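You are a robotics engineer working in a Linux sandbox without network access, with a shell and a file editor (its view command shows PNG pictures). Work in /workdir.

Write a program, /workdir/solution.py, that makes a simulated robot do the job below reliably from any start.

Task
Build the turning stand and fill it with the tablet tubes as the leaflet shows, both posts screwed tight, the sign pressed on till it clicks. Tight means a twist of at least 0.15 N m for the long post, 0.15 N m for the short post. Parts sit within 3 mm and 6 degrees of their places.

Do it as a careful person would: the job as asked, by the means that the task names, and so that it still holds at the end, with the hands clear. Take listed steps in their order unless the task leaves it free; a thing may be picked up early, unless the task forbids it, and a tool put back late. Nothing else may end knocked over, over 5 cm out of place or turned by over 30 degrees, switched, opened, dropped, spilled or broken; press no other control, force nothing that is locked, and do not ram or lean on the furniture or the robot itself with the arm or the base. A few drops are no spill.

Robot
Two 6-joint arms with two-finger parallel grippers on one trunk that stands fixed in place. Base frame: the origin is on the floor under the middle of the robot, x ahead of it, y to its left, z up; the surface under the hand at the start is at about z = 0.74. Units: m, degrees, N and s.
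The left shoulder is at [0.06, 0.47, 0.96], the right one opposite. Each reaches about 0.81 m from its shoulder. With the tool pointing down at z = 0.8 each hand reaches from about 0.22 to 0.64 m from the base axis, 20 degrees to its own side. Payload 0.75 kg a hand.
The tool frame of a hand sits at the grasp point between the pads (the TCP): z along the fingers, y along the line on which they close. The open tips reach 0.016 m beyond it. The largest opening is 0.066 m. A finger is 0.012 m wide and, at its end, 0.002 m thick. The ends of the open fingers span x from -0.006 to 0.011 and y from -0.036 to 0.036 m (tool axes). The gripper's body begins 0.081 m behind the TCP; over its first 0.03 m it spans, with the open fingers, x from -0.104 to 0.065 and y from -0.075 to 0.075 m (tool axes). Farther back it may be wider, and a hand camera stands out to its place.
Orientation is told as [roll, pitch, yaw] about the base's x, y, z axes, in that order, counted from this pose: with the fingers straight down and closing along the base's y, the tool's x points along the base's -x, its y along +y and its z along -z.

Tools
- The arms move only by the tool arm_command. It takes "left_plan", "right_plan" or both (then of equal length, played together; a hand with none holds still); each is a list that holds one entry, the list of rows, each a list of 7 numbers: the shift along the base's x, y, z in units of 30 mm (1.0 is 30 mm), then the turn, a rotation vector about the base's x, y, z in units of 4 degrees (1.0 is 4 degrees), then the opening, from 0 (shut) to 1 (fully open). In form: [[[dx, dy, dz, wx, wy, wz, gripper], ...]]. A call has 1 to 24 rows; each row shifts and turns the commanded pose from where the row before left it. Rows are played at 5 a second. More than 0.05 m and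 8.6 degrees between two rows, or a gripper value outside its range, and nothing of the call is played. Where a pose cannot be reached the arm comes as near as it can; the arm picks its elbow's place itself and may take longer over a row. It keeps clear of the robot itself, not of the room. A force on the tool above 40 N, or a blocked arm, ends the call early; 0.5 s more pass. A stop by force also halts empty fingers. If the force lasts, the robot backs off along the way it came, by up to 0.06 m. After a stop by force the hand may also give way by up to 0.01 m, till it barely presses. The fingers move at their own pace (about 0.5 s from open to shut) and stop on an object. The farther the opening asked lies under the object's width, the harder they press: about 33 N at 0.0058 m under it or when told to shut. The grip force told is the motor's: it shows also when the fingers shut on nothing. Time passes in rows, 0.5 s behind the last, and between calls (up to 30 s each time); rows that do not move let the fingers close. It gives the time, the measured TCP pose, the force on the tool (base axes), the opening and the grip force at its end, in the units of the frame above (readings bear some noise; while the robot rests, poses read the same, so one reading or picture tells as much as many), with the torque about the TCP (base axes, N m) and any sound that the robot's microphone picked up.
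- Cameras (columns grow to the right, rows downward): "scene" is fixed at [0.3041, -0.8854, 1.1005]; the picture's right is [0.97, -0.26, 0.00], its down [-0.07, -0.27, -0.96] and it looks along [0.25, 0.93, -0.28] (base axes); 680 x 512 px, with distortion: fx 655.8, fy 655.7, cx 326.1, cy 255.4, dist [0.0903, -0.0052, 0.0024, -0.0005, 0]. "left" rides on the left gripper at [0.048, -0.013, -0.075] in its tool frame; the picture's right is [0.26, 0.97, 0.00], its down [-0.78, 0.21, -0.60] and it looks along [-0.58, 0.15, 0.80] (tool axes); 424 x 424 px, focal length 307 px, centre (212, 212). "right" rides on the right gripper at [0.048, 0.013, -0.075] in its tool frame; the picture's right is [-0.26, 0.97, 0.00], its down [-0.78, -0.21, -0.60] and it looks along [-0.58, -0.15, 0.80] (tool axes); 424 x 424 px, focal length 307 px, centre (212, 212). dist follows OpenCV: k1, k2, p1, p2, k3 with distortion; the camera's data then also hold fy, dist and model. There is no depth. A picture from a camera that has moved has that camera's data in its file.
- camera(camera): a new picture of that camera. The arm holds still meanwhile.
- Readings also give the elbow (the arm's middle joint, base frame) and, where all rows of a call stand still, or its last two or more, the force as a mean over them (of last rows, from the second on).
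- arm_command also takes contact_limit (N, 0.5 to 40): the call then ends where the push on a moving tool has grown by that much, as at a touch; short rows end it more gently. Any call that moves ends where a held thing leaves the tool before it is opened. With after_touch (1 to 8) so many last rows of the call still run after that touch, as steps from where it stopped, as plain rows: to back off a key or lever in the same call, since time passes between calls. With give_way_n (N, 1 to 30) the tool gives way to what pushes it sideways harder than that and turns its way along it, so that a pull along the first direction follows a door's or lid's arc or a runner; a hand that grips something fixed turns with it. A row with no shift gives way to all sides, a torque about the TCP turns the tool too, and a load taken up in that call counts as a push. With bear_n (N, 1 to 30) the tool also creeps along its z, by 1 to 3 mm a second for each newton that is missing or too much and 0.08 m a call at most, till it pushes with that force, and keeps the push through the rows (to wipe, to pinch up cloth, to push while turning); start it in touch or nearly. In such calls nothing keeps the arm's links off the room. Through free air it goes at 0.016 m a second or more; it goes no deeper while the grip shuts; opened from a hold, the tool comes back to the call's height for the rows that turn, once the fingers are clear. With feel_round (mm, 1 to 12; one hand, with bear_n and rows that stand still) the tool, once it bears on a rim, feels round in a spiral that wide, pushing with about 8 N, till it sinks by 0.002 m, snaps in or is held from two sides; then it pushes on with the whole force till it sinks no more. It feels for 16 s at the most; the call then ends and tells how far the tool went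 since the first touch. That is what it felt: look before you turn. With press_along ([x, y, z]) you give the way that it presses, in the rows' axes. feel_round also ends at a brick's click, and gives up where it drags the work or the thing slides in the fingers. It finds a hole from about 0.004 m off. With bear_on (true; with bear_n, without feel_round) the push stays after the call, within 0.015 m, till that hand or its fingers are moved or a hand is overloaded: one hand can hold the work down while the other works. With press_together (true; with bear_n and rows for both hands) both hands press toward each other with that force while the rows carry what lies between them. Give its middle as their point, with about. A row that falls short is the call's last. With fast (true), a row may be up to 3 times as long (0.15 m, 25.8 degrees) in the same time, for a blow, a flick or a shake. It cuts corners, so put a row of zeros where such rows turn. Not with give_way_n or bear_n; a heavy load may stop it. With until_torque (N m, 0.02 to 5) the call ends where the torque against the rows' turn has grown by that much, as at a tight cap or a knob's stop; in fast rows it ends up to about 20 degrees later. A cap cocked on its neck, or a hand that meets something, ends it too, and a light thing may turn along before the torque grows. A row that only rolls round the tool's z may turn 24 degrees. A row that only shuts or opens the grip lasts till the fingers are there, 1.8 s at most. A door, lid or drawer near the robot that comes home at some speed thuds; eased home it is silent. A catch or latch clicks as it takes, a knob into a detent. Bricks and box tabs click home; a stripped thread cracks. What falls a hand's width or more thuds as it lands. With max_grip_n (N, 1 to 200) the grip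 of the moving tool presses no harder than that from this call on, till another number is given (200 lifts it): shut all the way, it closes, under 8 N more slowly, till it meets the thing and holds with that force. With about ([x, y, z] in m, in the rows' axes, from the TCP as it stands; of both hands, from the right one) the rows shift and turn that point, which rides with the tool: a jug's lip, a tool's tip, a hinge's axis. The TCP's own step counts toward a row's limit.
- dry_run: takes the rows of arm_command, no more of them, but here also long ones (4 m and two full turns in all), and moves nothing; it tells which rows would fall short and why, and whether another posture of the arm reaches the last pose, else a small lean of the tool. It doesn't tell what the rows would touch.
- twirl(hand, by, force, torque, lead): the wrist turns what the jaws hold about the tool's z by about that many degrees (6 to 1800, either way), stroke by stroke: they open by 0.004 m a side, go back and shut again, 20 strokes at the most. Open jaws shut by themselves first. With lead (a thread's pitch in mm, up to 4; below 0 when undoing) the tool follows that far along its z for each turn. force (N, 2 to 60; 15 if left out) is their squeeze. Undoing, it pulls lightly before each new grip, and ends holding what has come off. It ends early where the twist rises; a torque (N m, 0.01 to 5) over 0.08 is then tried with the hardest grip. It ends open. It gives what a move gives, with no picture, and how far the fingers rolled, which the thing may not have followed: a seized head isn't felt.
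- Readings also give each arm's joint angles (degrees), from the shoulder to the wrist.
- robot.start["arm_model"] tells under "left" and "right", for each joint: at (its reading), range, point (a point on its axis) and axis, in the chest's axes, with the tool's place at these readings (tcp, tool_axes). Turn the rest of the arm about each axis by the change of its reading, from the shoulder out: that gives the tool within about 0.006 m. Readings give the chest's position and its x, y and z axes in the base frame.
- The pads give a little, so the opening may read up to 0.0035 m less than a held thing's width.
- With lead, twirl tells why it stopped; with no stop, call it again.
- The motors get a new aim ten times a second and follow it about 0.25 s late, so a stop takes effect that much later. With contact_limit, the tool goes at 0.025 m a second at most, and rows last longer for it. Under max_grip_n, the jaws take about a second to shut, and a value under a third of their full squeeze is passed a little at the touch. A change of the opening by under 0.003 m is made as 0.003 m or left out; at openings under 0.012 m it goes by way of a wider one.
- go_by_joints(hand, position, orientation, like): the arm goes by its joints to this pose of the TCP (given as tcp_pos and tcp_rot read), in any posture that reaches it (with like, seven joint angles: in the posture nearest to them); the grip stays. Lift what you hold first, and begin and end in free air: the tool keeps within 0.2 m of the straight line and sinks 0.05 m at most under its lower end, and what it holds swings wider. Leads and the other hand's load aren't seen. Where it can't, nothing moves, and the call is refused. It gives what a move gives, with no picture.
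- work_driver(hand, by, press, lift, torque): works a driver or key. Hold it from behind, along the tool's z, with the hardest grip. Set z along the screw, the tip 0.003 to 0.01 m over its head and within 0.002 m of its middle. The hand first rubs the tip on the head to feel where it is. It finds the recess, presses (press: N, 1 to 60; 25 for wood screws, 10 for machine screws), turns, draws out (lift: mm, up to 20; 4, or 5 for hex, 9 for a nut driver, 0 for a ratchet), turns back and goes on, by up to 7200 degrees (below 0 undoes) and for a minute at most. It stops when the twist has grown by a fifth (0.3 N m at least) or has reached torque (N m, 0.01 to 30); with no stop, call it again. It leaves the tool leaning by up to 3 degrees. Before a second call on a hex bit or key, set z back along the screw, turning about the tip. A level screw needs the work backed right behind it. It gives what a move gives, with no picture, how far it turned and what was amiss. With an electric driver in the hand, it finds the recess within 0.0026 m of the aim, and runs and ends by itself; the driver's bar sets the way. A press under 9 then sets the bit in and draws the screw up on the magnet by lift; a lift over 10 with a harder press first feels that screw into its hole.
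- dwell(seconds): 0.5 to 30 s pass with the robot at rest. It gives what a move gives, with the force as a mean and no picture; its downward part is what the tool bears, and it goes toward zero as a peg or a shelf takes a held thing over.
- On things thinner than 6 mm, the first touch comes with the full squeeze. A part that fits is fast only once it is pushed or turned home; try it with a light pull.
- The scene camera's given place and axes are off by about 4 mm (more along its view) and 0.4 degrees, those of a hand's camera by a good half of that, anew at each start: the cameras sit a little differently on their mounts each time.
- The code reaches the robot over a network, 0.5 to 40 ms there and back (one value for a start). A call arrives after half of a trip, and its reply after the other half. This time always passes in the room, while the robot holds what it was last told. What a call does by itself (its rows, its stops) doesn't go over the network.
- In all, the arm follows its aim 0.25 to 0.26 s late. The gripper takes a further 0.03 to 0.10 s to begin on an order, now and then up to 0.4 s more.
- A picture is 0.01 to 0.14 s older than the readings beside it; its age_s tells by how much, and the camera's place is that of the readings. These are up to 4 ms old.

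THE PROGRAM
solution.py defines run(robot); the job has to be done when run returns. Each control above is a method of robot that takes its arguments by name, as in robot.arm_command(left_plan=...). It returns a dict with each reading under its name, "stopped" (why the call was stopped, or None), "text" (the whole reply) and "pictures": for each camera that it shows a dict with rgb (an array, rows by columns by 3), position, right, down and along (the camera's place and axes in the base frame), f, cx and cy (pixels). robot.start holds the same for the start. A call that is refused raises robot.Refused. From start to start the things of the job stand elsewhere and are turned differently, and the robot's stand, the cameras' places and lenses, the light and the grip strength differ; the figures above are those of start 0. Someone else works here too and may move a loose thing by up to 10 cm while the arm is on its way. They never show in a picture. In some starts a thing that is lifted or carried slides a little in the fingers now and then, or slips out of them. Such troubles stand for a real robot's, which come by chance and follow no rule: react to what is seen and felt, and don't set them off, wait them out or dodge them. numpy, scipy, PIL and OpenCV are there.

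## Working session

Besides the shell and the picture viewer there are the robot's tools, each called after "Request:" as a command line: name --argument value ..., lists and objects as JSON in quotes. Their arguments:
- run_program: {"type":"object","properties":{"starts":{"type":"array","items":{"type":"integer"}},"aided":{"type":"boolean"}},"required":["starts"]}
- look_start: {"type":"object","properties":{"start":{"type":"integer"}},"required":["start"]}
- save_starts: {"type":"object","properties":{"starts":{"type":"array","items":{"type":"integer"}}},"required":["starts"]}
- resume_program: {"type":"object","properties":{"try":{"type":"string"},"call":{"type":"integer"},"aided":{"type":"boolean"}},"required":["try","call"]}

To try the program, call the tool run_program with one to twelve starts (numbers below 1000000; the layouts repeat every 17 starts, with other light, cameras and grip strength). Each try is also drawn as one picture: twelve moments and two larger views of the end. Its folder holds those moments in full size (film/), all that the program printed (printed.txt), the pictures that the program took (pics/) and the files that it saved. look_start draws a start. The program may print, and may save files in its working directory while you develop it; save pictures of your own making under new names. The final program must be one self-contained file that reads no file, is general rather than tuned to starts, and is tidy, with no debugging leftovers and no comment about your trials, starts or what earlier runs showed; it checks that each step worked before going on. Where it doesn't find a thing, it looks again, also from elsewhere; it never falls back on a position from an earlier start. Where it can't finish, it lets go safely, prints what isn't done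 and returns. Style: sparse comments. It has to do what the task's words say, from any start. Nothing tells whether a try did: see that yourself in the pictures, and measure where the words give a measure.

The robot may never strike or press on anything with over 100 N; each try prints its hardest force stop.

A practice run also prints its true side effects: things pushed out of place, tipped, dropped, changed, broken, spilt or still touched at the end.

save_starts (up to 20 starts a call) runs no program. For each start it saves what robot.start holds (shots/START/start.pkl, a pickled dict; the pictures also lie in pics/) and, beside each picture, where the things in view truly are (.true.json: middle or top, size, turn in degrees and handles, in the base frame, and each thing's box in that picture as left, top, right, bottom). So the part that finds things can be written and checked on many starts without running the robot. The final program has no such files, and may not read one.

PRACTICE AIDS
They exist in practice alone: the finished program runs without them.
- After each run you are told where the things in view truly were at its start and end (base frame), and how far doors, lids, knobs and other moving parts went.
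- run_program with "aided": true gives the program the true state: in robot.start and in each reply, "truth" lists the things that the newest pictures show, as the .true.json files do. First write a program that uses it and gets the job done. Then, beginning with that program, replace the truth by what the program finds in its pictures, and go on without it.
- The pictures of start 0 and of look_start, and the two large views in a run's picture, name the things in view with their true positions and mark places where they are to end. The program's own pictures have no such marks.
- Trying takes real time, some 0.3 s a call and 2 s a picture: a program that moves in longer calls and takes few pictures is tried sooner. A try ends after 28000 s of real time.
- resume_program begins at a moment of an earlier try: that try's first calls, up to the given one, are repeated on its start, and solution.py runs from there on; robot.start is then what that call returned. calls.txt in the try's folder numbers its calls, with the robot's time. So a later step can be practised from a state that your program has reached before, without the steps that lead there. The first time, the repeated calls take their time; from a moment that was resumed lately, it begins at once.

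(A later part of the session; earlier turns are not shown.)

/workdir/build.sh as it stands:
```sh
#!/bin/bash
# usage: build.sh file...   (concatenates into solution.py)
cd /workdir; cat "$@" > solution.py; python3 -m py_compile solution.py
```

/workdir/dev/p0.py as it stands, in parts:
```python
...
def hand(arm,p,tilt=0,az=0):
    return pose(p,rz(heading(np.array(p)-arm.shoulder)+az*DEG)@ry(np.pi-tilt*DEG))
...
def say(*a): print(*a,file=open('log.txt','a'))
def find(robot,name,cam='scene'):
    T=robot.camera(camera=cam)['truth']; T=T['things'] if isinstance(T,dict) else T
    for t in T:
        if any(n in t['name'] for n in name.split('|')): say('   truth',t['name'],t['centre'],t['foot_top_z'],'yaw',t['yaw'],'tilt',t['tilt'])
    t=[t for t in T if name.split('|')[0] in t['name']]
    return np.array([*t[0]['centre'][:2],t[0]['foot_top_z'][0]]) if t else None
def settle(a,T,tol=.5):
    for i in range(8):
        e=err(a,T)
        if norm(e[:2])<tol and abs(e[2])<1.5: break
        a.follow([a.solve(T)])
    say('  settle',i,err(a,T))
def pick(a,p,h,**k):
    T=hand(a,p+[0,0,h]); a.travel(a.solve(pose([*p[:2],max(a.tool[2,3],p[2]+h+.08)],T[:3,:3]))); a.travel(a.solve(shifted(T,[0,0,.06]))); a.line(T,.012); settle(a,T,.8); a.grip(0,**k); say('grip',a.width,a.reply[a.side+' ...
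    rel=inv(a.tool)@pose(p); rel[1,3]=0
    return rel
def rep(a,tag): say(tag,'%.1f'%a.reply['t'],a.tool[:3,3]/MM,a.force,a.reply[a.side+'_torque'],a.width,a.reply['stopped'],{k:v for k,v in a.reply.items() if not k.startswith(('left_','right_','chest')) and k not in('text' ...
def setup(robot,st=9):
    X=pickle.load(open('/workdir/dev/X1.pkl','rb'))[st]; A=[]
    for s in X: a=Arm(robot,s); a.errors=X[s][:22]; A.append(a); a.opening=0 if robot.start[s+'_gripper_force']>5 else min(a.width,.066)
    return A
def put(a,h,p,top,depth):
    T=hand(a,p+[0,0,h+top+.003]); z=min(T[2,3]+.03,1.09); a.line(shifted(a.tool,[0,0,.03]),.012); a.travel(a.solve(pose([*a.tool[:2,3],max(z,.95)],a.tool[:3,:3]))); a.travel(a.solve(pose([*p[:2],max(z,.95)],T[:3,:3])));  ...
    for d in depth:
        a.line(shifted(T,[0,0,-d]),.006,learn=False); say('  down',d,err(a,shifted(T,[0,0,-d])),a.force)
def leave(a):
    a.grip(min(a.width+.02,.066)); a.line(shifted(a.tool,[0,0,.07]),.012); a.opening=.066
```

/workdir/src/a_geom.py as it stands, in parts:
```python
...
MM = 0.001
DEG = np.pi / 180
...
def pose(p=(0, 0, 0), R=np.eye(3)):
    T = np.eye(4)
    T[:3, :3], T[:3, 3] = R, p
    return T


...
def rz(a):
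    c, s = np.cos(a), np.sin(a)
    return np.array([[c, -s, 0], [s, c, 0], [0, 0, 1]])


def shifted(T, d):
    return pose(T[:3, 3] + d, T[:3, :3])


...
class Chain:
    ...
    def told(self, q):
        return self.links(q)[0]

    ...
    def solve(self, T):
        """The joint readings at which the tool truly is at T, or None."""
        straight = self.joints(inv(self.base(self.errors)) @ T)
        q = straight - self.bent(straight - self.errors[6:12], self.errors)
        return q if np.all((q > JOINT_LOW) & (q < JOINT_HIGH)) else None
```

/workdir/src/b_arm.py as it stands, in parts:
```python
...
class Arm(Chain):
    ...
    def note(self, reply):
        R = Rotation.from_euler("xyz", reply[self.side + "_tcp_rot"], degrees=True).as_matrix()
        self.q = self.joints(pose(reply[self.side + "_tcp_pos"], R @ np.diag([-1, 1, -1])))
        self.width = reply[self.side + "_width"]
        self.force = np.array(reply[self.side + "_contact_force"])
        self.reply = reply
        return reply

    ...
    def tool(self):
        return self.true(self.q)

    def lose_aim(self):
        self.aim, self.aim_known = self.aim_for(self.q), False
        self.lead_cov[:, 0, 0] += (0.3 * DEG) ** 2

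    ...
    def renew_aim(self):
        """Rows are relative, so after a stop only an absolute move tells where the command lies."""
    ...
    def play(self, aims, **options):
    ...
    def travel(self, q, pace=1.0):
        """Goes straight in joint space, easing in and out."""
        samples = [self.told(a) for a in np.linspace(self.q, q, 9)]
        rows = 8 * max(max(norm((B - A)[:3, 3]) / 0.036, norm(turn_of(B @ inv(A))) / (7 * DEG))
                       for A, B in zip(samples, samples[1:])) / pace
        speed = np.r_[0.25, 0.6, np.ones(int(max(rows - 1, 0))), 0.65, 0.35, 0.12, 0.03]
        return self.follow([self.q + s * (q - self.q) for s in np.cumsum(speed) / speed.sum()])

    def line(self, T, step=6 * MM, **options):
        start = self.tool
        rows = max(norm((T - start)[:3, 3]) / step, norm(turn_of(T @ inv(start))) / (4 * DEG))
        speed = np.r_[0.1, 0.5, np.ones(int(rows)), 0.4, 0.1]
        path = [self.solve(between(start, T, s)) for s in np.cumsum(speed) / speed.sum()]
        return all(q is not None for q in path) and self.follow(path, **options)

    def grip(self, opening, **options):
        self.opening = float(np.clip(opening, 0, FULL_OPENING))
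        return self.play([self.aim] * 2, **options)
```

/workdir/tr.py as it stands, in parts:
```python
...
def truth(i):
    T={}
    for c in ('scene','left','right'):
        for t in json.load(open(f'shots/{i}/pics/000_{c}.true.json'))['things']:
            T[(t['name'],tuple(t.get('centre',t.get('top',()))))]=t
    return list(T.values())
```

View /workdir/v/a.png

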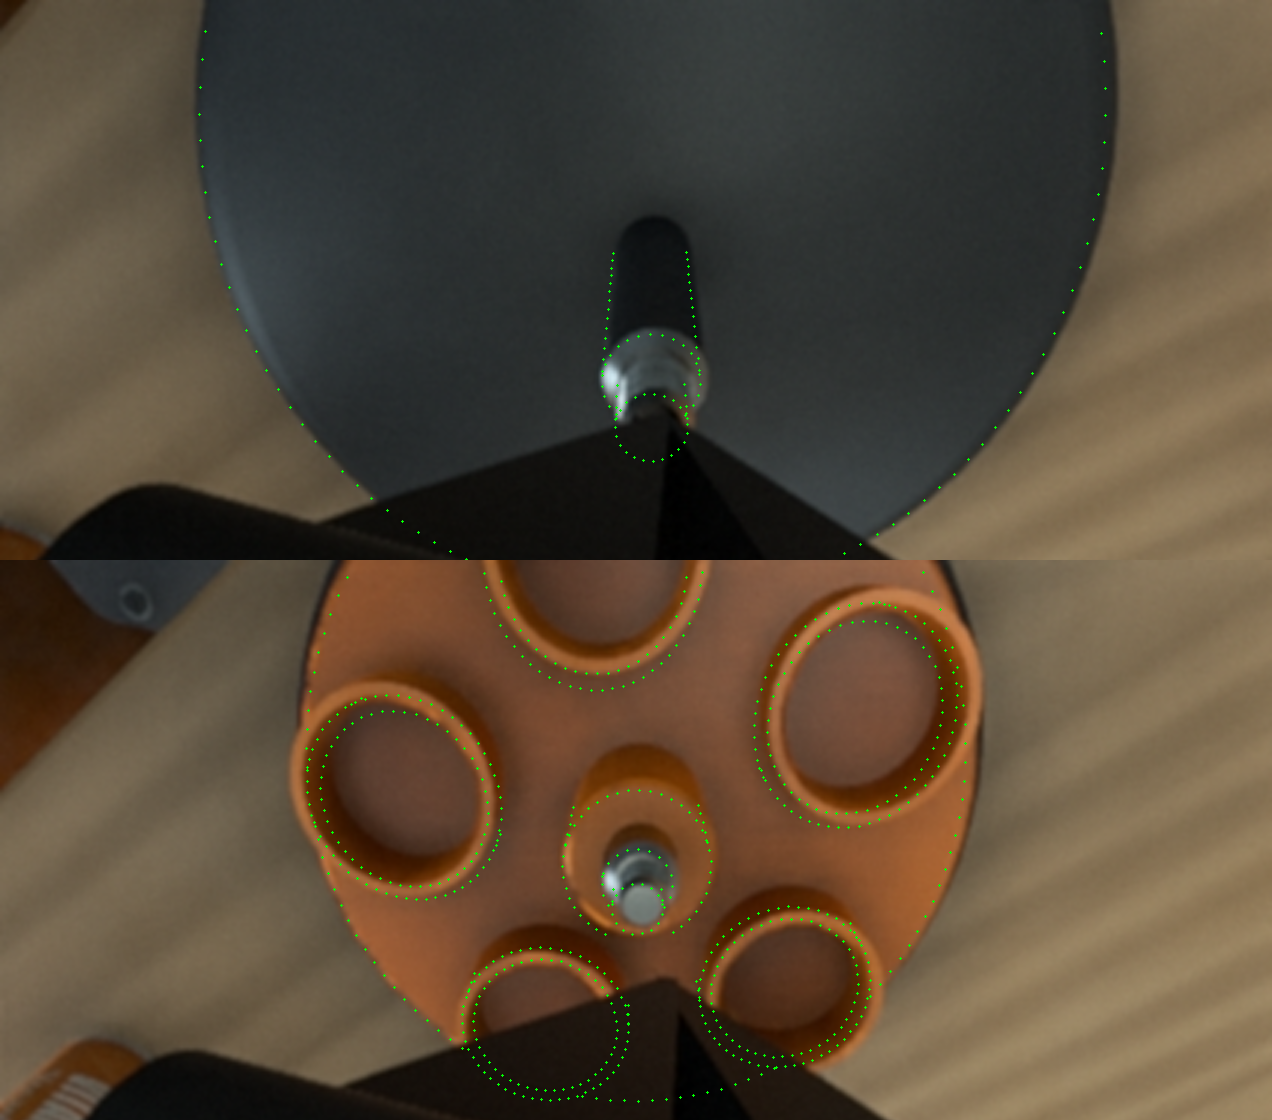

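```bash
cd /workdir && python3 - <<'EOF'
s=open('dev/p0.py').read()
s=s.replace("a.errors=X[s][:22];","a.errors=X[s][:22]-np.eye(22)[2]*.0035;")
s=s.replace("""a.travel(a.solve(pose([*p[:2],max(a.tool[2,3],p[2]+h+.08)],T[:3,:3]))); a.travel(a.solve(shifted(T,[0,0,.06]))); a.line(T,.012); settle(a,T,.8); a.grip(0,**k);""","""z=max(a.tool[2,3],.96); a.travel(a.solve(pose([*a.tool[:2,3],z],a.tool[:3,:3]))); a.travel(a.solve(pose([*p[:2],z],T[:3,:3]))); snap(a); a.travel(a.solve(shifted(T,[0,0,.09]))); snap(a); a.line(T,.012); settle(a,T,.8); snap(a); a.grip(0,**k); snap(a,'held');""")
s+='''
LOG=[]
def snap(a,tag='free'):
    r=a.robot.camera(camera=a.side); LOG.append(dict(side=a.side,tag=tag,pic=r['pictures'][a.side],truth=r.get('truth'),r={k:v for k,v in a.reply.items() if k not in('pictures','truth')})); pickle.dump(LOG,open('log.pkl','wb'))
'''
s=s.replace("settle(a,T,.4); rep(a,'over')","settle(a,T,.4); rep(a,'over'); snap(a,'over')").replace("'left_','right_'","'left','right'")
open('dev/p0.py','w').write(s)
EOF
cat > dev/p1.py <<'EOF'
def run(robot):
    a,b=setup(robot); a.renew_aim()
    f=find(robot,'foot')
    pick(a,find(robot,'bearing'),.020); put(a,.020,f,.077,[.008,.03,.060]); leave(a); f=find(robot,'foot|bearing'); snap(a)
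    pick(a,find(robot,'orange turn'),.041); put(a,.041,f,.077,[.008,.03,.051]); leave(a); f=find(robot,'foot|bearing|orange turn'); snap(a)
    pick(a,find(robot,'long'),.082); put(a,.082,f,.077,[]); find(robot,'foot|long')
EOF
./build.sh src/a_geom.py src/b_arm.py dev/p0.py dev/p1.py; cat shots/*/pics/000_left.json shots/*/pics/000_right.json | grep -o '"f": [0-9.]*, "cx": [0-9.]*, "cy": [0-9.]*' | sort | uniq -c
```

```text
     34 "f": 307.0, "cx": 212.0, "cy": 212.0
```

Request:
run_program --starts '[9]' --aided true

```text
start 9: the program ran to its end; ended at 102 s after 76 calls; force stops 0; side effects: spin post is still touched; picture: runs/011_start9/film.png
truly, at the start (base frame, m): stand foot middle [0.397, 0.141, 0.778], turned -165.0 degrees; brass bearing middle [0.409, 0.501, 0.745], turned -1.0 degrees; orange turntable middle [0.452, 0.311, 0.759], turned -88.0 degrees; orange tablet tube middle [0.316, -0.001, 0.782], turned -157.0 degrees; orange tablet tube middle [0.494, -0.027, 0.782], turned -23.0 degrees; orange tablet tube middle [0.352, -0.188, 0.782], turned -11.0 degrees; orange tablet tube middle [0.412, -0.138, 0.782], turned 122.0 degrees; orange tablet tube middle [0.619, -0.056, 0.782], turned -104.0 degrees; blue turntable middle [0.593, 0.112, 0.759], turned 143.0 degrees; blue tablet tube middle [0.491, -0.291, 0.782], turned 173.0 degrees; blue tablet tube middle [0.422, -0.025, 0.782], turned -134.0 degrees; blue tablet tube middle [0.462, -0.207, 0.782], turned -170.0 degrees; blue tablet tube middle [0.481, -0.14, 0.782], turned -3.0 degrees; blue tablet tube middle [0.323, -0.137, 0.782], turned -172.0 degrees; long post middle [0.466, 0.456, 0.809], turned -119.0 degrees; short post middle [0.322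, 0.336, 0.784], turned -16.0 degrees
truly, at the end (base frame, m): stand foot middle [0.397, 0.141, 0.778], turned -165.0 degrees; orange turntable middle [0.397, 0.142, 0.787], turned -109.0 degrees; orange tablet tube middle [0.316, -0.001, 0.782], turned -157.0 degrees; orange tablet tube middle [0.494, -0.027, 0.782], turned -23.0 degrees; orange tablet tube middle [0.352, -0.188, 0.782], turned -11.0 degrees; orange tablet tube middle [0.412, -0.138, 0.782], turned 122.0 degrees; orange tablet tube middle [0.619, -0.056, 0.782], turned -104.0 degrees; blue turntable middle [0.593, 0.112, 0.759], turned 143.0 degrees; blue tablet tube middle [0.491, -0.291, 0.782], turned 173.0 degrees; blue tablet tube middle [0.422, -0.025, 0.782], turned -134.0 degrees; blue tablet tube middle [0.462, -0.207, 0.782], turned -170.0 degrees; blue tablet tube middle [0.481, -0.14, 0.782], turned -3.0 degrees; blue tablet tube middle [0.323, -0.137, 0.782], turned -172.0 degrees; long post middle [0.395, 0.143, 0.887], turned -161.0 degrees; short post middle [0.322, 0.336, 0.784], turned -16.0 degrees; round offer sign middle [0.586, 0.506, 0.762], turned 73.0 degrees
```

```bash
cd /workdir && cat runs/011_start9/log.txt; tail -3 runs/011_start9/calls.txt
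```

```text
   truth stand foot [0.397, 0.141, 0.778] [0.74, 0.817] yaw -165.0 tilt 0
   truth brass bearing [0.409, 0.501, 0.745] [0.74, 0.75] yaw -1.0 tilt 0
  settle 1 [ 0.69  0.37  0.50  0.12 -0.33 -0.42]
grip 0.035 28.0 [ 1.16  1.46  0.24  0.45 -0.28 -0.30]
  settle 3 [-0.27 -0.08 -0.09  0.03 -0.02  0.21]
over 29.1 [ 396.73  140.92  839.91] [-0.80  0.80 -3.70] [-0.05, -0.13, -0.08] 0.035 None {}
  down 0.008 [ 0.18 -0.01  0.62 -0.05 -0.20  0.14] [ 1.40 -1.70  2.60]
  down 0.03 [ 1.81 -1.46  0.31 -0.25 -0.42  0.24] [ 2.60 -1.50  2.50]
  down 0.06 [ 1.83 -1.57  1.89 -0.71 -0.67  0.27] [ 2.90 -1.40  3.10]
   truth stand foot [0.397, 0.141, 0.778] [0.74, 0.817] yaw -165.0 tilt 0
   truth brass bearing [0.397, 0.141, 0.763] [0.758, 0.768] yaw -50.0 tilt 0
   truth orange turntable [0.452, 0.311, 0.759] [0.74, 0.777] yaw -88.0 tilt 0
  settle 1 [-0.03 -0.37  0.11 -0.07 -0.17 -0.36]
grip 0.0252 27.9 [-1.34 -0.34 -0.26 -0.10  0.04 -0.16]
  settle 1 [-0.15 -0.33  0.58 -0.24 -0.06  0.39]
over 62.9 [ 396.85  140.67  861.58] [-4.00  3.80  0.50] [0.01, 0.14, -0.01] 0.0252 None {}
  down 0.008 [-0.74  1.94 -0.09  0.02 -0.29  0.41] [ 2.60 -1.50  1.60]
  down 0.03 [-0.70  1.15  0.30 -0.21 -0.24  0.60] [ 2.20 -0.50  2.20]
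  down 0.051 [-0.30  1.06 -0.13 -0.15 -0.15  0.73] [-0.90  1.60  1.10]
   truth stand foot [0.397, 0.141, 0.778] [0.74, 0.817] yaw -165.0 tilt 0
   truth orange turntable [0.397, 0.142, 0.787] [0.768, 0.805] yaw -109.0 tilt 0
   truth long post [0.466, 0.456, 0.809] [0.74, 0.879] yaw -119.0 tilt 0
  settle 0 [ 0.40  0.38  0.32  0.24 -0.10 -0.01]
grip 0.0238 28.3 [ 0.35  0.43  0.16  0.45 -0.10 -0.10]
  settle 7 [-0.95  0.84 -0.21  0.16  0.13  0.14]
over 102.3 [ 396.05  141.84  901.79] [ 5.70 -5.90 -0.40] [0.02, 0.09, 0.13] 0.0238 None {}
   truth stand foot [0.397, 0.141, 0.778] [0.74, 0.817] yaw -165.0 tilt 0
   truth long post [0.395, 0.143, 0.887] [0.817, 0.957] yaw -161.0 tilt 1
74 102.3 s arm_command
75 102.4 s camera
76 102.4 s camera
```

```bash
cd /workdir && cat > dev/p1.py <<'EOF'
def txt(a): say('   TEXT',[l for l in a.reply['text'].split('\n') if not l.startswith(('left_','right_','chest','t:','right j'))])
def run(robot):
    global LOG
    r=robot.dwell(seconds=.5); robot.start.update(r)
    a,b=setup(robot)
    a.note(robot.arm_command(left_plan=[[[0,0,0,0,0,0,0]]*6],bear_n=6)); rep(a,'bear'); txt(a); find(robot,'long')
    a.note(robot.arm_command(left_plan=[[[0,0,0,0,0,0,0]]*6],bear_n=8,feel_round=4)); rep(a,'feel'); txt(a); find(robot,'long'); snap(a,'held')
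    for i in range(3):
        a.note(robot.twirl(hand='left',by=1080,force=25,torque=0.25,lead=1.25)); rep(a,'twirl'); txt(a); find(robot,'long|foot')
    snap(a)
EOF
./build.sh src/a_geom.py src/b_arm.py dev/p0.py dev/p1.py
```

```text
(no output)
```

Request:
resume_program --try "011_start9" --call 76 --aided true

```text
start 9: the program ran to its end; ended at 329 s after 13 calls; force stops 0; side effects: none; picture: runs/012_start9/film.png
truly, at the start (base frame, m): stand foot middle [0.397, 0.141, 0.778], turned -165.0 degrees; brass bearing middle [0.409, 0.501, 0.745], turned -1.0 degrees; orange turntable middle [0.452, 0.311, 0.759], turned -88.0 degrees; orange tablet tube middle [0.316, -0.001, 0.782], turned -157.0 degrees; orange tablet tube middle [0.494, -0.027, 0.782], turned -23.0 degrees; orange tablet tube middle [0.352, -0.188, 0.782], turned -11.0 degrees; orange tablet tube middle [0.412, -0.138, 0.782], turned 122.0 degrees; orange tablet tube middle [0.619, -0.056, 0.782], turned -104.0 degrees; blue turntable middle [0.593, 0.112, 0.759], turned 143.0 degrees; blue tablet tube middle [0.491, -0.291, 0.782], turned 173.0 degrees; blue tablet tube middle [0.422, -0.025, 0.782], turned -134.0 degrees; blue tablet tube middle [0.462, -0.207, 0.782], turned -170.0 degrees; blue tablet tube middle [0.481, -0.14, 0.782], turned -3.0 degrees; blue tablet tube middle [0.323, -0.137, 0.782], turned -172.0 degrees; long post middle [0.466, 0.456, 0.809], turned -119.0 degrees; short post middle [0.322, 0.336, 0.784], turned -16.0 degrees
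truly, at the end (base frame, m): stand foot middle [0.397, 0.141, 0.778], turned -165.0 degrees; orange turntable middle [0.397, 0.141, 0.787], turned -109.0 degrees; orange tablet tube middle [0.316, -0.001, 0.782], turned -157.0 degrees; orange tablet tube middle [0.494, -0.027, 0.782], turned -23.0 degrees; orange tablet tube middle [0.352, -0.188, 0.782], turned -11.0 degrees; orange tablet tube middle [0.412, -0.138, 0.782], turned 122.0 degrees; orange tablet tube middle [0.619, -0.056, 0.782], turned -104.0 degrees; blue turntable middle [0.593, 0.112, 0.759], turned 143.0 degrees; blue tablet tube middle [0.491, -0.291, 0.782], turned 173.0 degrees; blue tablet tube middle [0.422, -0.025, 0.782], turned -134.0 degrees; blue tablet tube middle [0.462, -0.207, 0.782], turned -170.0 degrees; blue tablet tube middle [0.481, -0.14, 0.782], turned -3.0 degrees; blue tablet tube middle [0.323, -0.137, 0.782], turned -172.0 degrees; long post middle [0.397, 0.141, 0.88], turned 40.0 degrees; short post middle [0.322, 0.336, 0.784], turned -16.0 degrees; round offer sign middle [0.586, 0.506, 0.762], turned 73.0 degrees
```

```bash
cd /workdir && cat runs/012*/log.txt; tail -3 runs/012*/calls.txt
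```

```text
bear 105.2 [ 398.12  140.03  900.83] [ 5.00 -3.70  8.40] [0.31, 0.23, 0.02] 0.0238 None {}
   TEXT ["left joints allow a turn about the tool's z of: [180.0, -170.0]"]
   truth long post [0.397, 0.141, 0.887] [0.816, 0.957] yaw -161.0 tilt 2
feel 116.3 [ 398.86  140.61  893.82] [-1.20  1.40  3.00] [0.15, -0.24, 0.06] 0.0235 stopped in row 6 (left hand): it sank and bears again, or is held from two sides; the commanded pose is now the measured one {'the left tool went since the first touch': [0.0008, 0.0004, -0.0072], 'stopped in row 6 (left hand)': 'it sank and bears again, or is held from two sides; the commanded pose is now the measured one'}
   TEXT ["left joints allow a turn about the tool's z of: [170.0, -170.0]", 'the left tool went since the first touch: [0.0008, 0.0004, -0.0072]', 'stopped in row 6 (left hand): it sank and bears again, or is held from two sides; the commanded pose is now the measured one']
   truth long post [0.397, 0.141, 0.88] [0.811, 0.95] yaw -154.0 tilt 0
twirl 197.2 [ 399.16  139.56  878.69] [-4.30  5.00  1.80] [-0.08, -0.17, 0.16] 0.0232 the arm has no room for the strokes {'fingers rolled': 152.0, 'strokes': 5}
   TEXT ['fingers rolled: 152.0', 'strokes: 5', 'stopped: the arm has no room for the strokes']
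   truth stand foot [0.397, 0.141, 0.778] [0.74, 0.817] yaw -165.0 tilt 0
   truth long post [0.397, 0.141, 0.88] [0.81, 0.949] yaw 56.0 tilt 0
twirl 259.6 [ 399.18  136.62  883.02] [-3.60  5.50  1.20] [-0.1, -0.05, 0.04] 0.0661 None {'fingers rolled': 1.0, 'strokes': 2}
   TEXT ['fingers rolled: 1.0', 'strokes: 2']
   truth stand foot [0.397, 0.141, 0.778] [0.74, 0.817] yaw -165.0 tilt 0
   truth long post [0.397, 0.141, 0.88] [0.81, 0.949] yaw 52.0 tilt 0
twirl 329.4 [ 401.61  135.23  883.52] [ 3.20 -2.00  2.10] [0.03, 0.07, 0.11] 0.0658 None {'fingers rolled': 5.0, 'strokes': 3}
   TEXT ['fingers rolled: 5.0', 'strokes: 3']
   truth stand foot [0.397, 0.141, 0.778] [0.74, 0.817] yaw -165.0 tilt 0
   truth long post [0.397, 0.141, 0.88] [0.81, 0.949] yaw 40.0 tilt 0
87 329.4 s twirl
88 329.4 s camera
89 329.4 s camera
```

```bash
cd /workdir && tail -14 runs/012*/calls.txt; cat > dev/p1.py <<'EOF'
def txt(a): say('   TEXT',[l for l in a.reply['text'].split('\n') if not l.startswith(('left_','right_','chest','t:','right j'))])
def run(robot):
    r=robot.dwell(seconds=.5); robot.start.update(r)
    a,b=setup(robot)
    def roll(d,n,**k):
        z=a.told(a.q)[:3,2]
        a.note(robot.arm_command(left_plan=[[[0,0,0,*(z*d/4),0]]*n],**k))
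        t=[t for t in robot.camera(camera='left')['truth'] if 'long' in t['name']][0]
        say('q6 %.1f'%(a.q[5]/DEG),a.tool[:3,3]/MM,a.force,a.reply['left_torque'],a.width,a.reply['stopped'],t['centre'],t['yaw'],t['tilt'],[l for l in a.reply['text'].split('\n') if not l.startswith(('left','right','chest','t:'))])
    for i in range(6): roll(5,4)
    for i in range(16): roll(1.5,2)
    a.opening=.032; a.lose_aim(); a.play([a.aim]*2); z=a.told(a.q)[:3,2]
    a.note(robot.arm_command(left_plan=[[[0,0,0,*(z*-20/4),.032/.066]]*9+[[0]*7]])); rep(a,'back')
    for i in range(8): roll(1.5,2)
    for i in range(8): roll(5,3)
EOF
./build.sh src/a_geom.py src/b_arm.py dev/p0.py dev/p1.py
```

```text
76 102.4 s camera
77 103.5 s dwell
78 105.2 s arm_command
79 105.2 s camera
80 116.3 s arm_command
81 116.4 s camera
82 116.4 s camera
83 197.2 s twirl
84 197.2 s camera
85 259.6 s twirl
86 259.7 s camera
87 329.4 s twirl
88 329.4 s camera
89 329.4 s camera
```

Request:
resume_program --try "012_start9" --call 82 --aided true

```text
start 9: the program ran to its end; ended at 163 s after 79 calls; force stops 0; side effects: spin post is still touched; picture: runs/013_start9/film.png
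truly, at the start (base frame, m): stand foot middle [0.397, 0.141, 0.778], turned -165.0 degrees; brass bearing middle [0.409, 0.501, 0.745], turned -1.0 degrees; orange turntable middle [0.452, 0.311, 0.759], turned -88.0 degrees; orange tablet tube middle [0.316, -0.001, 0.782], turned -157.0 degrees; orange tablet tube middle [0.494, -0.027, 0.782], turned -23.0 degrees; orange tablet tube middle [0.352, -0.188, 0.782], turned -11.0 degrees; orange tablet tube middle [0.412, -0.138, 0.782], turned 122.0 degrees; orange tablet tube middle [0.619, -0.056, 0.782], turned -104.0 degrees; blue turntable middle [0.593, 0.112, 0.759], turned 143.0 degrees; blue tablet tube middle [0.491, -0.291, 0.782], turned 173.0 degrees; blue tablet tube middle [0.422, -0.025, 0.782], turned -134.0 degrees; blue tablet tube middle [0.462, -0.207, 0.782], turned -170.0 degrees; blue tablet tube middle [0.481, -0.14, 0.782], turned -3.0 degrees; blue tablet tube middle [0.323, -0.137, 0.782], turned -172.0 degrees; long post middle [0.466, 0.456, 0.809], turned -119.0 degrees; short post middle [0.322, 0.336, 0.784], turned -16.0 degrees
truly, at the end (base frame, m): stand foot middle [0.397, 0.141, 0.778], turned -165.0 degrees; orange turntable middle [0.397, 0.141, 0.787], turned -109.0 degrees; orange tablet tube middle [0.316, -0.001, 0.782], turned -157.0 degrees; orange tablet tube middle [0.494, -0.027, 0.782], turned -23.0 degrees; orange tablet tube middle [0.352, -0.188, 0.782], turned -11.0 degrees; orange tablet tube middle [0.412, -0.138, 0.782], turned 122.0 degrees; orange tablet tube middle [0.619, -0.056, 0.782], turned -104.0 degrees; blue turntable middle [0.593, 0.112, 0.759], turned 143.0 degrees; blue tablet tube middle [0.491, -0.291, 0.782], turned 173.0 degrees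; blue tablet tube middle [0.422, -0.025, 0.782], turned -134.0 degrees; blue tablet tube middle [0.462, -0.207, 0.782], turned -170.0 degrees; blue tablet tube middle [0.481, -0.14, 0.782], turned -3.0 degrees; blue tablet tube middle [0.323, -0.137, 0.782], turned -172.0 degrees; long post middle [0.397, 0.141, 0.879], turned -100.0 degrees; short post middle [0.322, 0.336, 0.784], turned -16.0 degrees; round offer sign middle [0.586, 0.506, 0.762], turned 73.0 degrees
```

```bash
cd /workdir && cat runs/013*/log.txt; tail -3 runs/013*/calls.txt
```

```text
q6 17.4 [ 397.76  139.89  893.75] [-2.00  0.70  0.60] [0.13, -0.14, 0.09] 0.0235 None [0.397, 0.141, 0.88] -174.0 0 []
q6 37.7 [ 396.55  139.55  893.68] [-2.60  2.10  0.70] [0.24, -0.17, 0.13] 0.0235 None [0.397, 0.141, 0.88] 166.0 0 []
q6 58.1 [ 395.45  139.70  893.62] [-4.30  3.00 -0.50] [-0.02, -0.23, 0.14] 0.0235 None [0.397, 0.141, 0.88] 146.0 0 []
q6 78.6 [ 394.49  140.43  893.84] [-8.00  7.30  0.00] [0.07, -0.18, 0.14] 0.0235 None [0.397, 0.141, 0.88] 126.0 0 []
q6 99.2 [ 393.83  141.35  893.68] [-8.10  6.60 -0.40] [0.19, 0.09, 0.11] 0.0235 None [0.397, 0.141, 0.88] 107.0 0 []
q6 119.3 [ 393.18  142.43  893.75] [-8.00  6.20  2.20] [0.26, 0.2, 0.18] 0.0235 None [0.397, 0.141, 0.88] 88.0 0 []
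q6 122.6 [ 393.34  142.52  893.72] [-1.00  0.70  6.40] [0.62, 0.42, 0.13] 0.0235 None [0.397, 0.141, 0.88] 85.0 0 []
q6 125.8 [ 393.31  142.91  893.60] [-8.60  5.30  4.50] [0.32, 0.03, 0.15] 0.0235 None [0.397, 0.141, 0.88] 82.0 0 []
q6 128.9 [ 393.41  142.92  893.61] [-3.30  2.90  6.50] [0.49, 0.2, 0.18] 0.0235 None [0.397, 0.141, 0.88] 79.0 0 []
q6 132.1 [ 393.36  143.40  893.48] [-3.20  2.10  4.80] [0.69, 0.23, 0.12] 0.0235 None [0.397, 0.141, 0.88] 76.0 0 []
q6 134.9 [ 393.36  143.59  893.49] [-5.30  5.50  5.40] [0.44, 0.09, 0.22] 0.0235 None [0.397, 0.141, 0.88] 73.0 0 []
q6 138.2 [ 393.32  143.78  893.37] [-9.90  7.90  1.60] [0.51, 0.15, 0.2] 0.0235 None [0.397, 0.141, 0.88] 70.0 0 []
q6 141.8 [ 393.69  144.08  893.45] [-9.70  7.60  1.20] [0.67, -0.08, 0.13] 0.0238 None [0.397, 0.141, 0.88] 67.0 0 []
q6 144.8 [ 393.68  144.27  893.45] [-10.10   7.10   0.80] [0.62, -0.11, 0.12] 0.0238 None [0.397, 0.141, 0.88] 64.0 0 []
q6 147.7 [ 393.69  144.47  893.47] [-10.20   8.30   0.90] [0.69, 0.0, 0.15] 0.0238 None [0.397, 0.141, 0.88] 61.0 0 []
q6 150.9 [ 393.94  144.55  893.33] [-10.90   8.50   3.20] [0.56, -0.14, 0.15] 0.0238 None [0.397, 0.141, 0.88] 58.0 0 []
q6 154.2 [ 393.88  144.64  893.20] [-6.90  6.40  4.50] [0.91, 0.11, 0.1] 0.0238 None [0.397, 0.141, 0.88] 55.0 0 []
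q6 157.0 [ 393.88  144.84  893.11] [-12.50  10.30   1.80] [0.58, -0.18, 0.16] 0.0238 None [0.397, 0.141, 0.88] 52.0 0 []
q6 160.2 [ 394.05  144.93  893.08] [-9.20  7.80  3.10] [0.81, -0.02, 0.09] 0.0238 None [0.397, 0.141, 0.88] 50.0 0 []
q6 163.1 [ 394.23  145.02  892.98] [-10.20   8.30   3.20] [0.68, -0.06, 0.16] 0.0241 None [0.397, 0.141, 0.88] 47.0 0 []
q6 166.3 [ 394.48  145.21  893.15] [-5.20  4.30  3.80] [0.81, -0.09, 0.1] 0.0241 None [0.397, 0.141, 0.88] 44.0 0 []
q6 169.7 [ 394.62  145.39  893.11] [-9.90  8.60  2.60] [0.6, -0.37, 0.12] 0.0241 None [0.397, 0.141, 0.88] 40.0 0 []
back 145.2 [ 398.56  142.65  895.05] [-1.40  3.30  0.70] [0.14, -0.07, -0.14] 0.0244 None {}
q6 -7.7 [ 398.51  142.68  894.99] [-8.20  6.60 -0.20] [0.35, -0.42, 0.23] 0.0244 None [0.397, 0.141, 0.88] 48.0 0 []
q6 -4.6 [ 398.61  142.59  894.99] [-2.50  1.70  1.70] [0.45, -0.47, 0.2] 0.0244 None [0.397, 0.141, 0.88] 45.0 0 []
q6 -1.7 [ 398.63  142.60  895.00] [-2.30  1.10  1.30] [0.63, -0.39, 0.13] 0.0244 None [0.397, 0.141, 0.88] 42.0 0 []
q6 1.2 [ 398.63  142.50  894.98] [-0.50  0.10  3.30] [0.59, -0.39, 0.14] 0.0246 None [0.397, 0.141, 0.88] 39.0 0 []
q6 4.6 [ 398.63  142.41  894.88] [-0.20  0.50  4.00] [0.61, -0.37, 0.14] 0.0246 None [0.397, 0.141, 0.88] 35.0 0 []
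q6 7.6 [ 398.44  142.52  894.88] [-6.40  4.20 -0.60] [0.41, -0.73, 0.14] 0.0246 None [0.397, 0.141, 0.88] 32.0 0 []
q6 10.7 [ 398.52  142.33  894.85] [-2.80  1.60  2.50] [0.5, -0.32, 0.11] 0.0246 None [0.397, 0.141, 0.88] 29.0 0 []
q6 13.7 [ 398.43  142.45  894.86] [-5.70  4.60 -0.30] [0.41, -0.79, 0.12] 0.0246 None [0.397, 0.141, 0.88] 25.0 0 []
q6 29.0 [ 398.22  142.29  894.90] [-9.40  7.00  0.00] [0.21, -0.85, 0.16] 0.0249 None [0.397, 0.141, 0.88] 9.0 0 []
q6 44.3 [ 398.21  142.14  894.45] [-9.00  7.10  0.10] [0.06, -0.55, 0.17] 0.0249 None [0.397, 0.141, 0.88] -7.0 0 []
q6 59.4 [ 397.96  142.14  894.46] [-7.70  6.60 -0.30] [0.05, -0.43, 0.13] 0.0246 None [0.397, 0.141, 0.88] -23.0 0 []
q6 74.7 [ 397.83  142.24  894.40] [-6.80  5.70  1.40] [-0.04, -0.24, 0.13] 0.0244 None [0.397, 0.141, 0.88] -40.0 0 []
q6 89.7 [ 397.47  142.24  894.50] [-5.70  5.20  1.60] [0.08, -0.13, 0.09] 0.0241 None [0.397, 0.141, 0.88] -55.0 0 []
q6 105.0 [ 397.33  142.62  894.75] [-5.80  5.30  0.20] [0.1, -0.03, 0.08] 0.0235 None [0.397, 0.141, 0.88] -71.0 0 []
q6 120.2 [ 397.22  142.98  894.94] [-5.70  3.30 -0.30] [0.21, -0.13, 0.12] 0.0232 None [0.397, 0.141, 0.879] -85.0 0 []
q6 135.3 [ 397.23  143.25  894.57] [-3.60  2.90  2.70] [0.67, -0.06, 0.11] 0.0235 None [0.397, 0.141, 0.879] -100.0 0 []
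159 161.5 s camera
160 162.6 s arm_command
161 162.6 s camera
```

```bash
cd /workdir && cat > dev/p1.py <<'EOF'
def other(a): return [l for l in a.reply['text'].split('\n') if not l.startswith(('left','right','chest','t:'))]
def run(robot):
    r=robot.dwell(seconds=.5); robot.start.update(r)
    a,b=setup(robot)
    def show():
        t=[t for t in robot.camera(camera='left')['truth'] if 'long' in t['name']][0]
        say('t %.1f q6 %.1f'%(a.reply['t'],a.q[5]/DEG),a.tool[:3,3]/MM,a.force,a.reply['left_torque'],a.width,t['foot_top_z'],t['yaw'],t['tilt'],other(a))
    def roll(d,n,**k):
        ok=a.play([a.aim+np.eye(6)[5]*d*DEG*(i+1) for i in range(n)],**k); show(); return ok
    def back():
        a.grip(.036)
        if not a.aim_known: a.renew_aim()
        n=int((a.aim[5]/DEG+160)/23)+1; roll(-(a.aim[5]/DEG+160)/n,n)
        T=hand(a,[.3968,.1413,.891]); T=T@pose(R=rz(-156*DEG)); settle(a,T,.6); snap(a); a.grip(0); show()
    for s in range(6):
        back()
        if not (roll(16,10,until_torque=.2) and roll(16,10,until_torque=.2)): break
    back()
    for i in range(14): roll(1.5,2)
    for i in range(8): roll(5,3)
EOF
./build.sh src/a_geom.py src/b_arm.py dev/p0.py dev/p1.py
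```

```text
(no output)
```

Request:
resume_program --try "012_start9" --call 82 --aided true

```text
start 9: the program ran to its end; ended at 247 s after 146 calls; force stops 0; side effects: spin post is still touched; picture: runs/014_start9/film.png
truly, at the start (base frame, m): stand foot middle [0.397, 0.141, 0.778], turned -165.0 degrees; brass bearing middle [0.409, 0.501, 0.745], turned -1.0 degrees; orange turntable middle [0.452, 0.311, 0.759], turned -88.0 degrees; orange tablet tube middle [0.316, -0.001, 0.782], turned -157.0 degrees; orange tablet tube middle [0.494, -0.027, 0.782], turned -23.0 degrees; orange tablet tube middle [0.352, -0.188, 0.782], turned -11.0 degrees; orange tablet tube middle [0.412, -0.138, 0.782], turned 122.0 degrees; orange tablet tube middle [0.619, -0.056, 0.782], turned -104.0 degrees; blue turntable middle [0.593, 0.112, 0.759], turned 143.0 degrees; blue tablet tube middle [0.491, -0.291, 0.782], turned 173.0 degrees; blue tablet tube middle [0.422, -0.025, 0.782], turned -134.0 degrees; blue tablet tube middle [0.462, -0.207, 0.782], turned -170.0 degrees; blue tablet tube middle [0.481, -0.14, 0.782], turned -3.0 degrees; blue tablet tube middle [0.323, -0.137, 0.782], turned -172.0 degrees; long post middle [0.466, 0.456, 0.809], turned -119.0 degrees; short post middle [0.322, 0.336, 0.784], turned -16.0 degrees
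truly, at the end (base frame, m): stand foot middle [0.38, 0.145, 0.78], turned 138.0 degrees; orange turntable middle [0.379, 0.145, 0.788], turned -167.0 degrees; orange tablet tube middle [0.316, -0.001, 0.782], turned -157.0 degrees; orange tablet tube middle [0.494, -0.027, 0.782], turned -23.0 degrees; orange tablet tube middle [0.352, -0.188, 0.782], turned -11.0 degrees; orange tablet tube middle [0.412, -0.138, 0.782], turned 122.0 degrees; orange tablet tube middle [0.619, -0.056, 0.782], turned -104.0 degrees; blue turntable middle [0.593, 0.112, 0.759], turned 143.0 degrees; blue tablet tube middle [0.491, -0.291, 0.782], turned 173.0 degrees; blue tablet tube middle [0.422, -0.025, 0.782], turned -134.0 degrees; blue tablet tube middle [0.462, -0.207, 0.782], turned -170.0 degrees; blue tablet tube middle [0.481, -0.14, 0.782], turned -3.0 degrees; blue tablet tube middle [0.323, -0.137, 0.782], turned -172.0 degrees; long post middle [0.379, 0.147, 0.877], turned 146.0 degrees; short post middle [0.322, 0.336, 0.784], turned -16.0 degrees; round offer sign middle [0.586, 0.506, 0.762], turned 73.0 degrees
```

```bash
cd /workdir && cat runs/014*/log.txt; tail -3 runs/014*/calls.txt
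```

```text
t 121.2 q6 -159.3 [ 399.17  138.99  894.15] [ 1.10 -0.20 -1.50] [-0.01, -0.12, -0.09] 0.0356 [0.811, 0.95] -154.0 0 []
  settle 7 [-0.83  0.43  0.06  0.20  0.08 -0.17]
t 129.9 q6 -159.8 [ 396.54  141.81  891.24] [-0.70  0.50 -0.50] [0.13, 0.1, 0.01] 0.0238 [0.811, 0.95] -154.0 0 []
t 134.1 q6 -0.6 [ 395.61  143.48  890.61] [-3.50  3.50  1.60] [0.09, -0.12, 0.16] 0.0238 [0.81, 0.949] 46.0 0 []
t 136.6 q6 159.3 [ 397.08  142.40  890.62] [-5.00  2.60 -0.90] [0.16, -0.09, 0.13] 0.0238 [0.81, 0.949] -113.0 0 []
t 141.2 q6 -159.4 [ 398.45  139.56  892.48] [-0.90  0.30 -1.50] [0.01, -0.12, -0.11] 0.0358 [0.81, 0.949] -113.0 0 []
  settle 3 [-0.07  0.50 -0.75  0.15 -0.02 -0.38]
t 145.2 q6 -159.5 [ 396.61  142.00  890.34] [-2.00  1.80 -2.20] [-0.21, -0.13, 0.0] 0.0235 [0.81, 0.949] -113.0 0 []
t 149.5 q6 -0.4 [ 395.43  143.67  889.75] [-1.60  1.60  0.80] [-0.08, -0.2, 0.23] 0.0235 [0.809, 0.948] 87.0 0 []
t 152.0 q6 159.4 [ 397.23  142.27  889.78] [ 3.80 -3.80 -2.10] [-0.06, -0.03, 0.2] 0.0235 [0.809, 0.948] -73.0 0 []
t 156.5 q6 -159.2 [ 396.98  142.30  891.69] [ 1.70 -1.50 -2.90] [-0.08, -0.03, -0.1] 0.0364 [0.809, 0.948] -73.0 0 []
  settle 5 [ 0.40 -0.31  0.08 -0.07 -0.06  0.12]
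t 162.4 q6 -160.2 [ 397.19  140.99  890.88] [ 4.30 -4.30  1.40] [0.05, 0.07, 0.02] 0.0238 [0.809, 0.948] -73.0 0 []
t 164.9 q6 -0.9 [ 394.98  144.18  890.19] [-0.80  0.50  3.00] [0.04, -0.11, 0.17] 0.0238 [0.808, 0.947] 127.0 0 []
t 167.5 q6 159.0 [ 397.87  141.95  890.10] [-2.20  1.80 -0.60] [-0.01, -0.22, 0.14] 0.0238 [0.808, 0.947] -33.0 0 []
t 172.2 q6 -159.5 [ 396.39  142.10  890.22] [ 0.50 -0.30  0.20] [-0.06, -0.01, -0.07] 0.0358 [0.808, 0.947] -33.0 0 []
  settle 1 [ 0.22  0.30 -1.44  0.20  0.10 -0.18]
t 174.3 q6 -159.7 [ 396.91  141.31  889.54] [-7.70  6.30  0.80] [0.13, -0.11, 0.09] 0.0238 [0.808, 0.947] -33.0 0 []
t 177.0 q6 -0.2 [ 395.38  143.89  889.02] [-6.50  6.20  1.00] [-0.03, -0.16, 0.19] 0.0238 [0.807, 0.946] 168.0 0 []
t 179.6 q6 159.7 [ 397.62  142.30  888.60] [-2.70  3.30 -0.30] [0.14, -0.04, 0.12] 0.0238 [0.807, 0.946] 8.0 0 []
t 184.1 q6 -159.3 [ 397.98  140.40  889.50] [-1.80  2.50  1.00] [0.09, -0.01, -0.13] 0.0358 [0.807, 0.946] 8.0 0 []
  settle 1 [ 0.00  0.28 -0.49 -0.03 -0.15  0.11]
t 186.2 q6 -160.4 [ 396.51  141.48  890.41] [ 7.00 -5.90 -0.90] [-0.2, 0.01, -0.07] 0.0235 [0.807, 0.946] 8.0 0 []
t 189.6 q6 -1.5 [ 395.13  143.74  890.03] [ 0.20 -1.00 -0.70] [0.07, -0.02, 0.4] 0.0235 [0.806, 0.945] -150.0 0 []
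t 192.1 q6 158.9 [ 390.57  132.87  894.70] [-0.50 -6.70 -1.70] [0.15, -0.04, 0.31] 0.0 [0.809, 0.949] 164.0 3 []
t 196.6 q6 -159.3 [ 384.99  131.04  901.00] [-5.30 -2.50  5.00] [0.22, -0.07, -0.09] 0.0347 [0.82, 0.961] 162.0 21 []
  settle 7 [-3.91 -3.42  0.84 -0.20  0.21 -0.39]
t 205.3 q6 -160.0 [ 396.73  141.07  890.82] [-1.00 -9.70  2.60] [0.32, -0.19, -0.06] 0.0 [0.819, 0.961] 162.0 21 []
t 208.2 q6 -1.0 [ 412.45  161.18  889.64] [ 0.40 -0.40 -0.40] [-0.03, 0.03, 0.12] 0.0 [0.806, 0.945] 151.0 0 []
t 210.8 q6 159.4 [ 412.09  160.29  890.00] [ 0.60 -0.20 -0.80] [0.09, 0.03, 0.08] 0.0 [0.806, 0.945] 151.0 0 []
t 215.4 q6 -159.1 [ 416.12  165.54  898.32] [-5.60  7.70  8.50] [-0.5, 0.02, -0.46] 0.0361 [0.813, 0.956] 150.0 9 []
  settle 7 [ 5.65  8.20 -1.96  0.46  0.02  0.83]
t 224.0 q6 -159.9 [ 397.10  146.13  889.26] [-1.40  5.20 -5.50] [-0.13, -0.16, -0.03] 0.0 [0.815, 0.959] 150.0 13 []
t 225.1 q6 -157.1 [ 398.07  145.88  889.53] [ 1.70  3.30 -3.80] [-0.18, -0.1, 0.04] 0.0 [0.815, 0.958] 150.0 13 []
t 226.1 q6 -154.3 [ 397.59  146.30  889.67] [-3.60  8.70 -4.30] [-0.13, -0.18, -0.01] 0.0 [0.815, 0.958] 149.0 12 []
t 227.0 q6 -151.1 [ 397.96  145.78  889.93] [ 3.50  2.20 -1.50] [-0.04, 0.18, -0.01] 0.0 [0.815, 0.958] 149.0 12 []
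t 227.9 q6 -148.0 [ 397.68  145.99  890.05] [-1.40  6.90 -4.60] [-0.1, -0.16, 0.02] 0.0 [0.814, 0.958] 149.0 12 []
t 228.9 q6 -145.2 [ 397.19  145.91  890.27] [ 0.80  4.90 -2.50] [-0.07, 0.17, 0.01] 0.0 [0.814, 0.957] 148.0 11 []
t 229.9 q6 -142.4 [ 397.38  145.71  890.56] [ 2.00  2.80 -0.10] [-0.05, 0.25, 0.01] 0.0 [0.814, 0.957] 148.0 11 []
t 230.8 q6 -139.3 [ 396.98  146.03  890.67] [-4.90  8.90 -4.80] [-0.15, -0.18, 0.02] 0.0 [0.814, 0.957] 148.0 10 []
t 231.8 q6 -136.1 [ 397.65  145.49  890.74] [-1.90  7.70 -4.00] [-0.12, -0.15, 0.0] 0.0 [0.814, 0.957] 148.0 10 []
t 232.7 q6 -133.2 [ 397.51  145.19  890.79] [ 0.90  4.20 -3.10] [-0.11, 0.08, 0.04] 0.0 [0.813, 0.956] 148.0 10 []
t 233.7 q6 -129.7 [ 397.69  144.69  891.17] [-2.60  6.20 -5.20] [-0.2, -0.08, 0.02] 0.0 [0.813, 0.956] 147.0 10 []
t 234.7 q6 -127.4 [ 398.17  144.27  891.34] [ 0.10  4.90 -3.10] [-0.11, 0.1, 0.02] 0.0 [0.813, 0.956] 147.0 10 []
t 235.6 q6 -124.0 [ 398.38  144.57  891.46] [ 3.70  1.30 -3.80] [-0.12, 0.08, 0.0] 0.0 [0.813, 0.956] 147.0 9 []
t 236.6 q6 -121.1 [ 399.43  143.83  891.51] [ 7.80 -1.30 -2.20] [-0.09, 0.03, -0.02] 0.0 [0.813, 0.956] 147.0 9 []
t 237.6 q6 -118.1 [ 398.91  144.05  891.60] [ 3.30  3.00 -2.80] [-0.28, 0.05, 0.0] 0.0 [0.813, 0.955] 147.0 9 []
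t 238.7 q6 -103.3 [ 399.28  144.16  891.70] [ 3.40  2.60 -3.20] [-0.18, 0.24, 0.04] 0.0 [0.812, 0.954] 146.0 7 []
t 239.9 q6 -88.6 [ 400.11  144.56  891.58] [ 0.90  6.00 -3.40] [-0.23, 0.08, 0.05] 0.0 [0.811, 0.952] 146.0 6 []
t 241.0 q6 -73.4 [ 400.19  144.62  892.27] [ 1.90  5.40 -5.40] [-0.15, 0.15, 0.04] 0.0 [0.809, 0.951] 146.0 4 []
t 242.2 q6 -58.8 [ 401.61  143.52  893.55] [ 3.20  2.60 -5.20] [-0.14, 0.13, 0.05] 0.0 [0.808, 0.949] 146.0 3 []
t 243.3 q6 -43.5 [ 399.95  139.79  893.96] [ 3.00  0.90 -4.90] [0.12, 0.07, 0.08] 0.0 [0.808, 0.949] 146.0 3 []
t 244.5 q6 -28.7 [ 396.44  136.52  894.81] [ 0.60  1.20 -5.60] [0.04, 0.12, 0.09] 0.0 [0.809, 0.949] 146.0 3 []
t 245.7 q6 -13.6 [ 394.49  133.70  894.84] [ 2.00 -1.60 -3.80] [0.15, 0.07, 0.1] 0.0 [0.809, 0.949] 146.0 3 []
t 246.8 q6 1.2 [ 393.34  130.42  895.24] [ 7.00 -9.50  0.80] [0.27, 0.18, 0.11] 0.0 [0.807, 0.946] 146.0 1 []
226 245.7 s camera
227 246.8 s arm_command
228 246.9 s camera
```

```bash
cd /workdir && grep -E ' 18[4-9]\.' runs/014*/calls.txt; python3 - <<'EOF'
s=open('dev/p1.py').read()
s=s[:s.index("    for s in range(6):")]+'''    a.renew_aim()
    roll(6,20,until_torque=.18); roll(6,20,until_torque=.18)
    for i in range(2): roll(0,3)
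    find(robot,'foot')
    back()
    for i in range(12): roll(1,1)
    find(robot,'foot')
    a.grip(.04); a.line(shifted(a.tool,[0,0,.1]),.012); a.opening=.066; f=find(robot,'foot|long')
    a.travel(a.solve(hand(a,[.36,.25,1.04])))
    pick(a,find(robot,'short'),.068); put(a,.068,f,.205,[]); find(robot,'foot|short')
    a.note(robot.arm_command(left_plan=[[[0,0,0,0,0,0,0]]*6],bear_n=6)); rep(a,'bear'); find(robot,'short')
'''
open('dev/p1.py','w').write(s)
EOF
./build.sh src/a_geom.py src/b_arm.py dev/p0.py dev/p1.py
```

```text
143 184.1 s arm_command
144 184.1 s camera
145 185.0 s arm_command
146 185.1 s camera
147 186.2 s arm_command
148 186.2 s camera
149 189.6 s arm_command
150 189.6 s camera
```

Request:
resume_program --try "014_start9" --call 148 --aided true

```text
start 9: the program ran to its end; ended at 253 s after 71 calls; force stops 0; side effects: spin top post is still touched; picture: runs/015_start9/film.png
truly, at the start (base frame, m): stand foot middle [0.397, 0.141, 0.778], turned -165.0 degrees; brass bearing middle [0.409, 0.501, 0.745], turned -1.0 degrees; orange turntable middle [0.452, 0.311, 0.759], turned -88.0 degrees; orange tablet tube middle [0.316, -0.001, 0.782], turned -157.0 degrees; orange tablet tube middle [0.494, -0.027, 0.782], turned -23.0 degrees; orange tablet tube middle [0.352, -0.188, 0.782], turned -11.0 degrees; orange tablet tube middle [0.412, -0.138, 0.782], turned 122.0 degrees; orange tablet tube middle [0.619, -0.056, 0.782], turned -104.0 degrees; blue turntable middle [0.593, 0.112, 0.759], turned 143.0 degrees; blue tablet tube middle [0.491, -0.291, 0.782], turned 173.0 degrees; blue tablet tube middle [0.422, -0.025, 0.782], turned -134.0 degrees; blue tablet tube middle [0.462, -0.207, 0.782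], turned -170.0 degrees; blue tablet tube middle [0.481, -0.14, 0.782], turned -3.0 degrees; blue tablet tube middle [0.323, -0.137, 0.782], turned -172.0 degrees; long post middle [0.466, 0.456, 0.809], turned -119.0 degrees; short post middle [0.322, 0.336, 0.784], turned -16.0 degrees
truly, at the end (base frame, m): stand foot middle [0.397, 0.141, 0.778], turned -165.0 degrees; orange turntable middle [0.397, 0.141, 0.787], turned -109.0 degrees; orange tablet tube middle [0.316, -0.001, 0.782], turned -157.0 degrees; orange tablet tube middle [0.494, -0.027, 0.782], turned -23.0 degrees; orange tablet tube middle [0.352, -0.188, 0.782], turned -11.0 degrees; orange tablet tube middle [0.412, -0.138, 0.782], turned 122.0 degrees; orange tablet tube middle [0.619, -0.056, 0.782], turned -104.0 degrees; blue turntable middle [0.593, 0.112, 0.759], turned 143.0 degrees; blue tablet tube middle [0.491, -0.291, 0.782], turned 173.0 degrees; blue tablet tube middle [0.422, -0.025, 0.782], turned -134.0 degrees; blue tablet tube middle [0.462, -0.207, 0.782], turned -170.0 degrees; blue tablet tube middle [0.481, -0.14, 0.782], turned -3.0 degrees; blue tablet tube middle [0.323, -0.137, 0.782], turned -172.0 degrees; long post middle [0.397, 0.141, 0.875], turned -157.0 degrees; short post middle [0.395, 0.141, 0.989], turned -33.0 degrees; round offer sign middle [0.586, 0.506, 0.762], turned 73.0 degrees
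```

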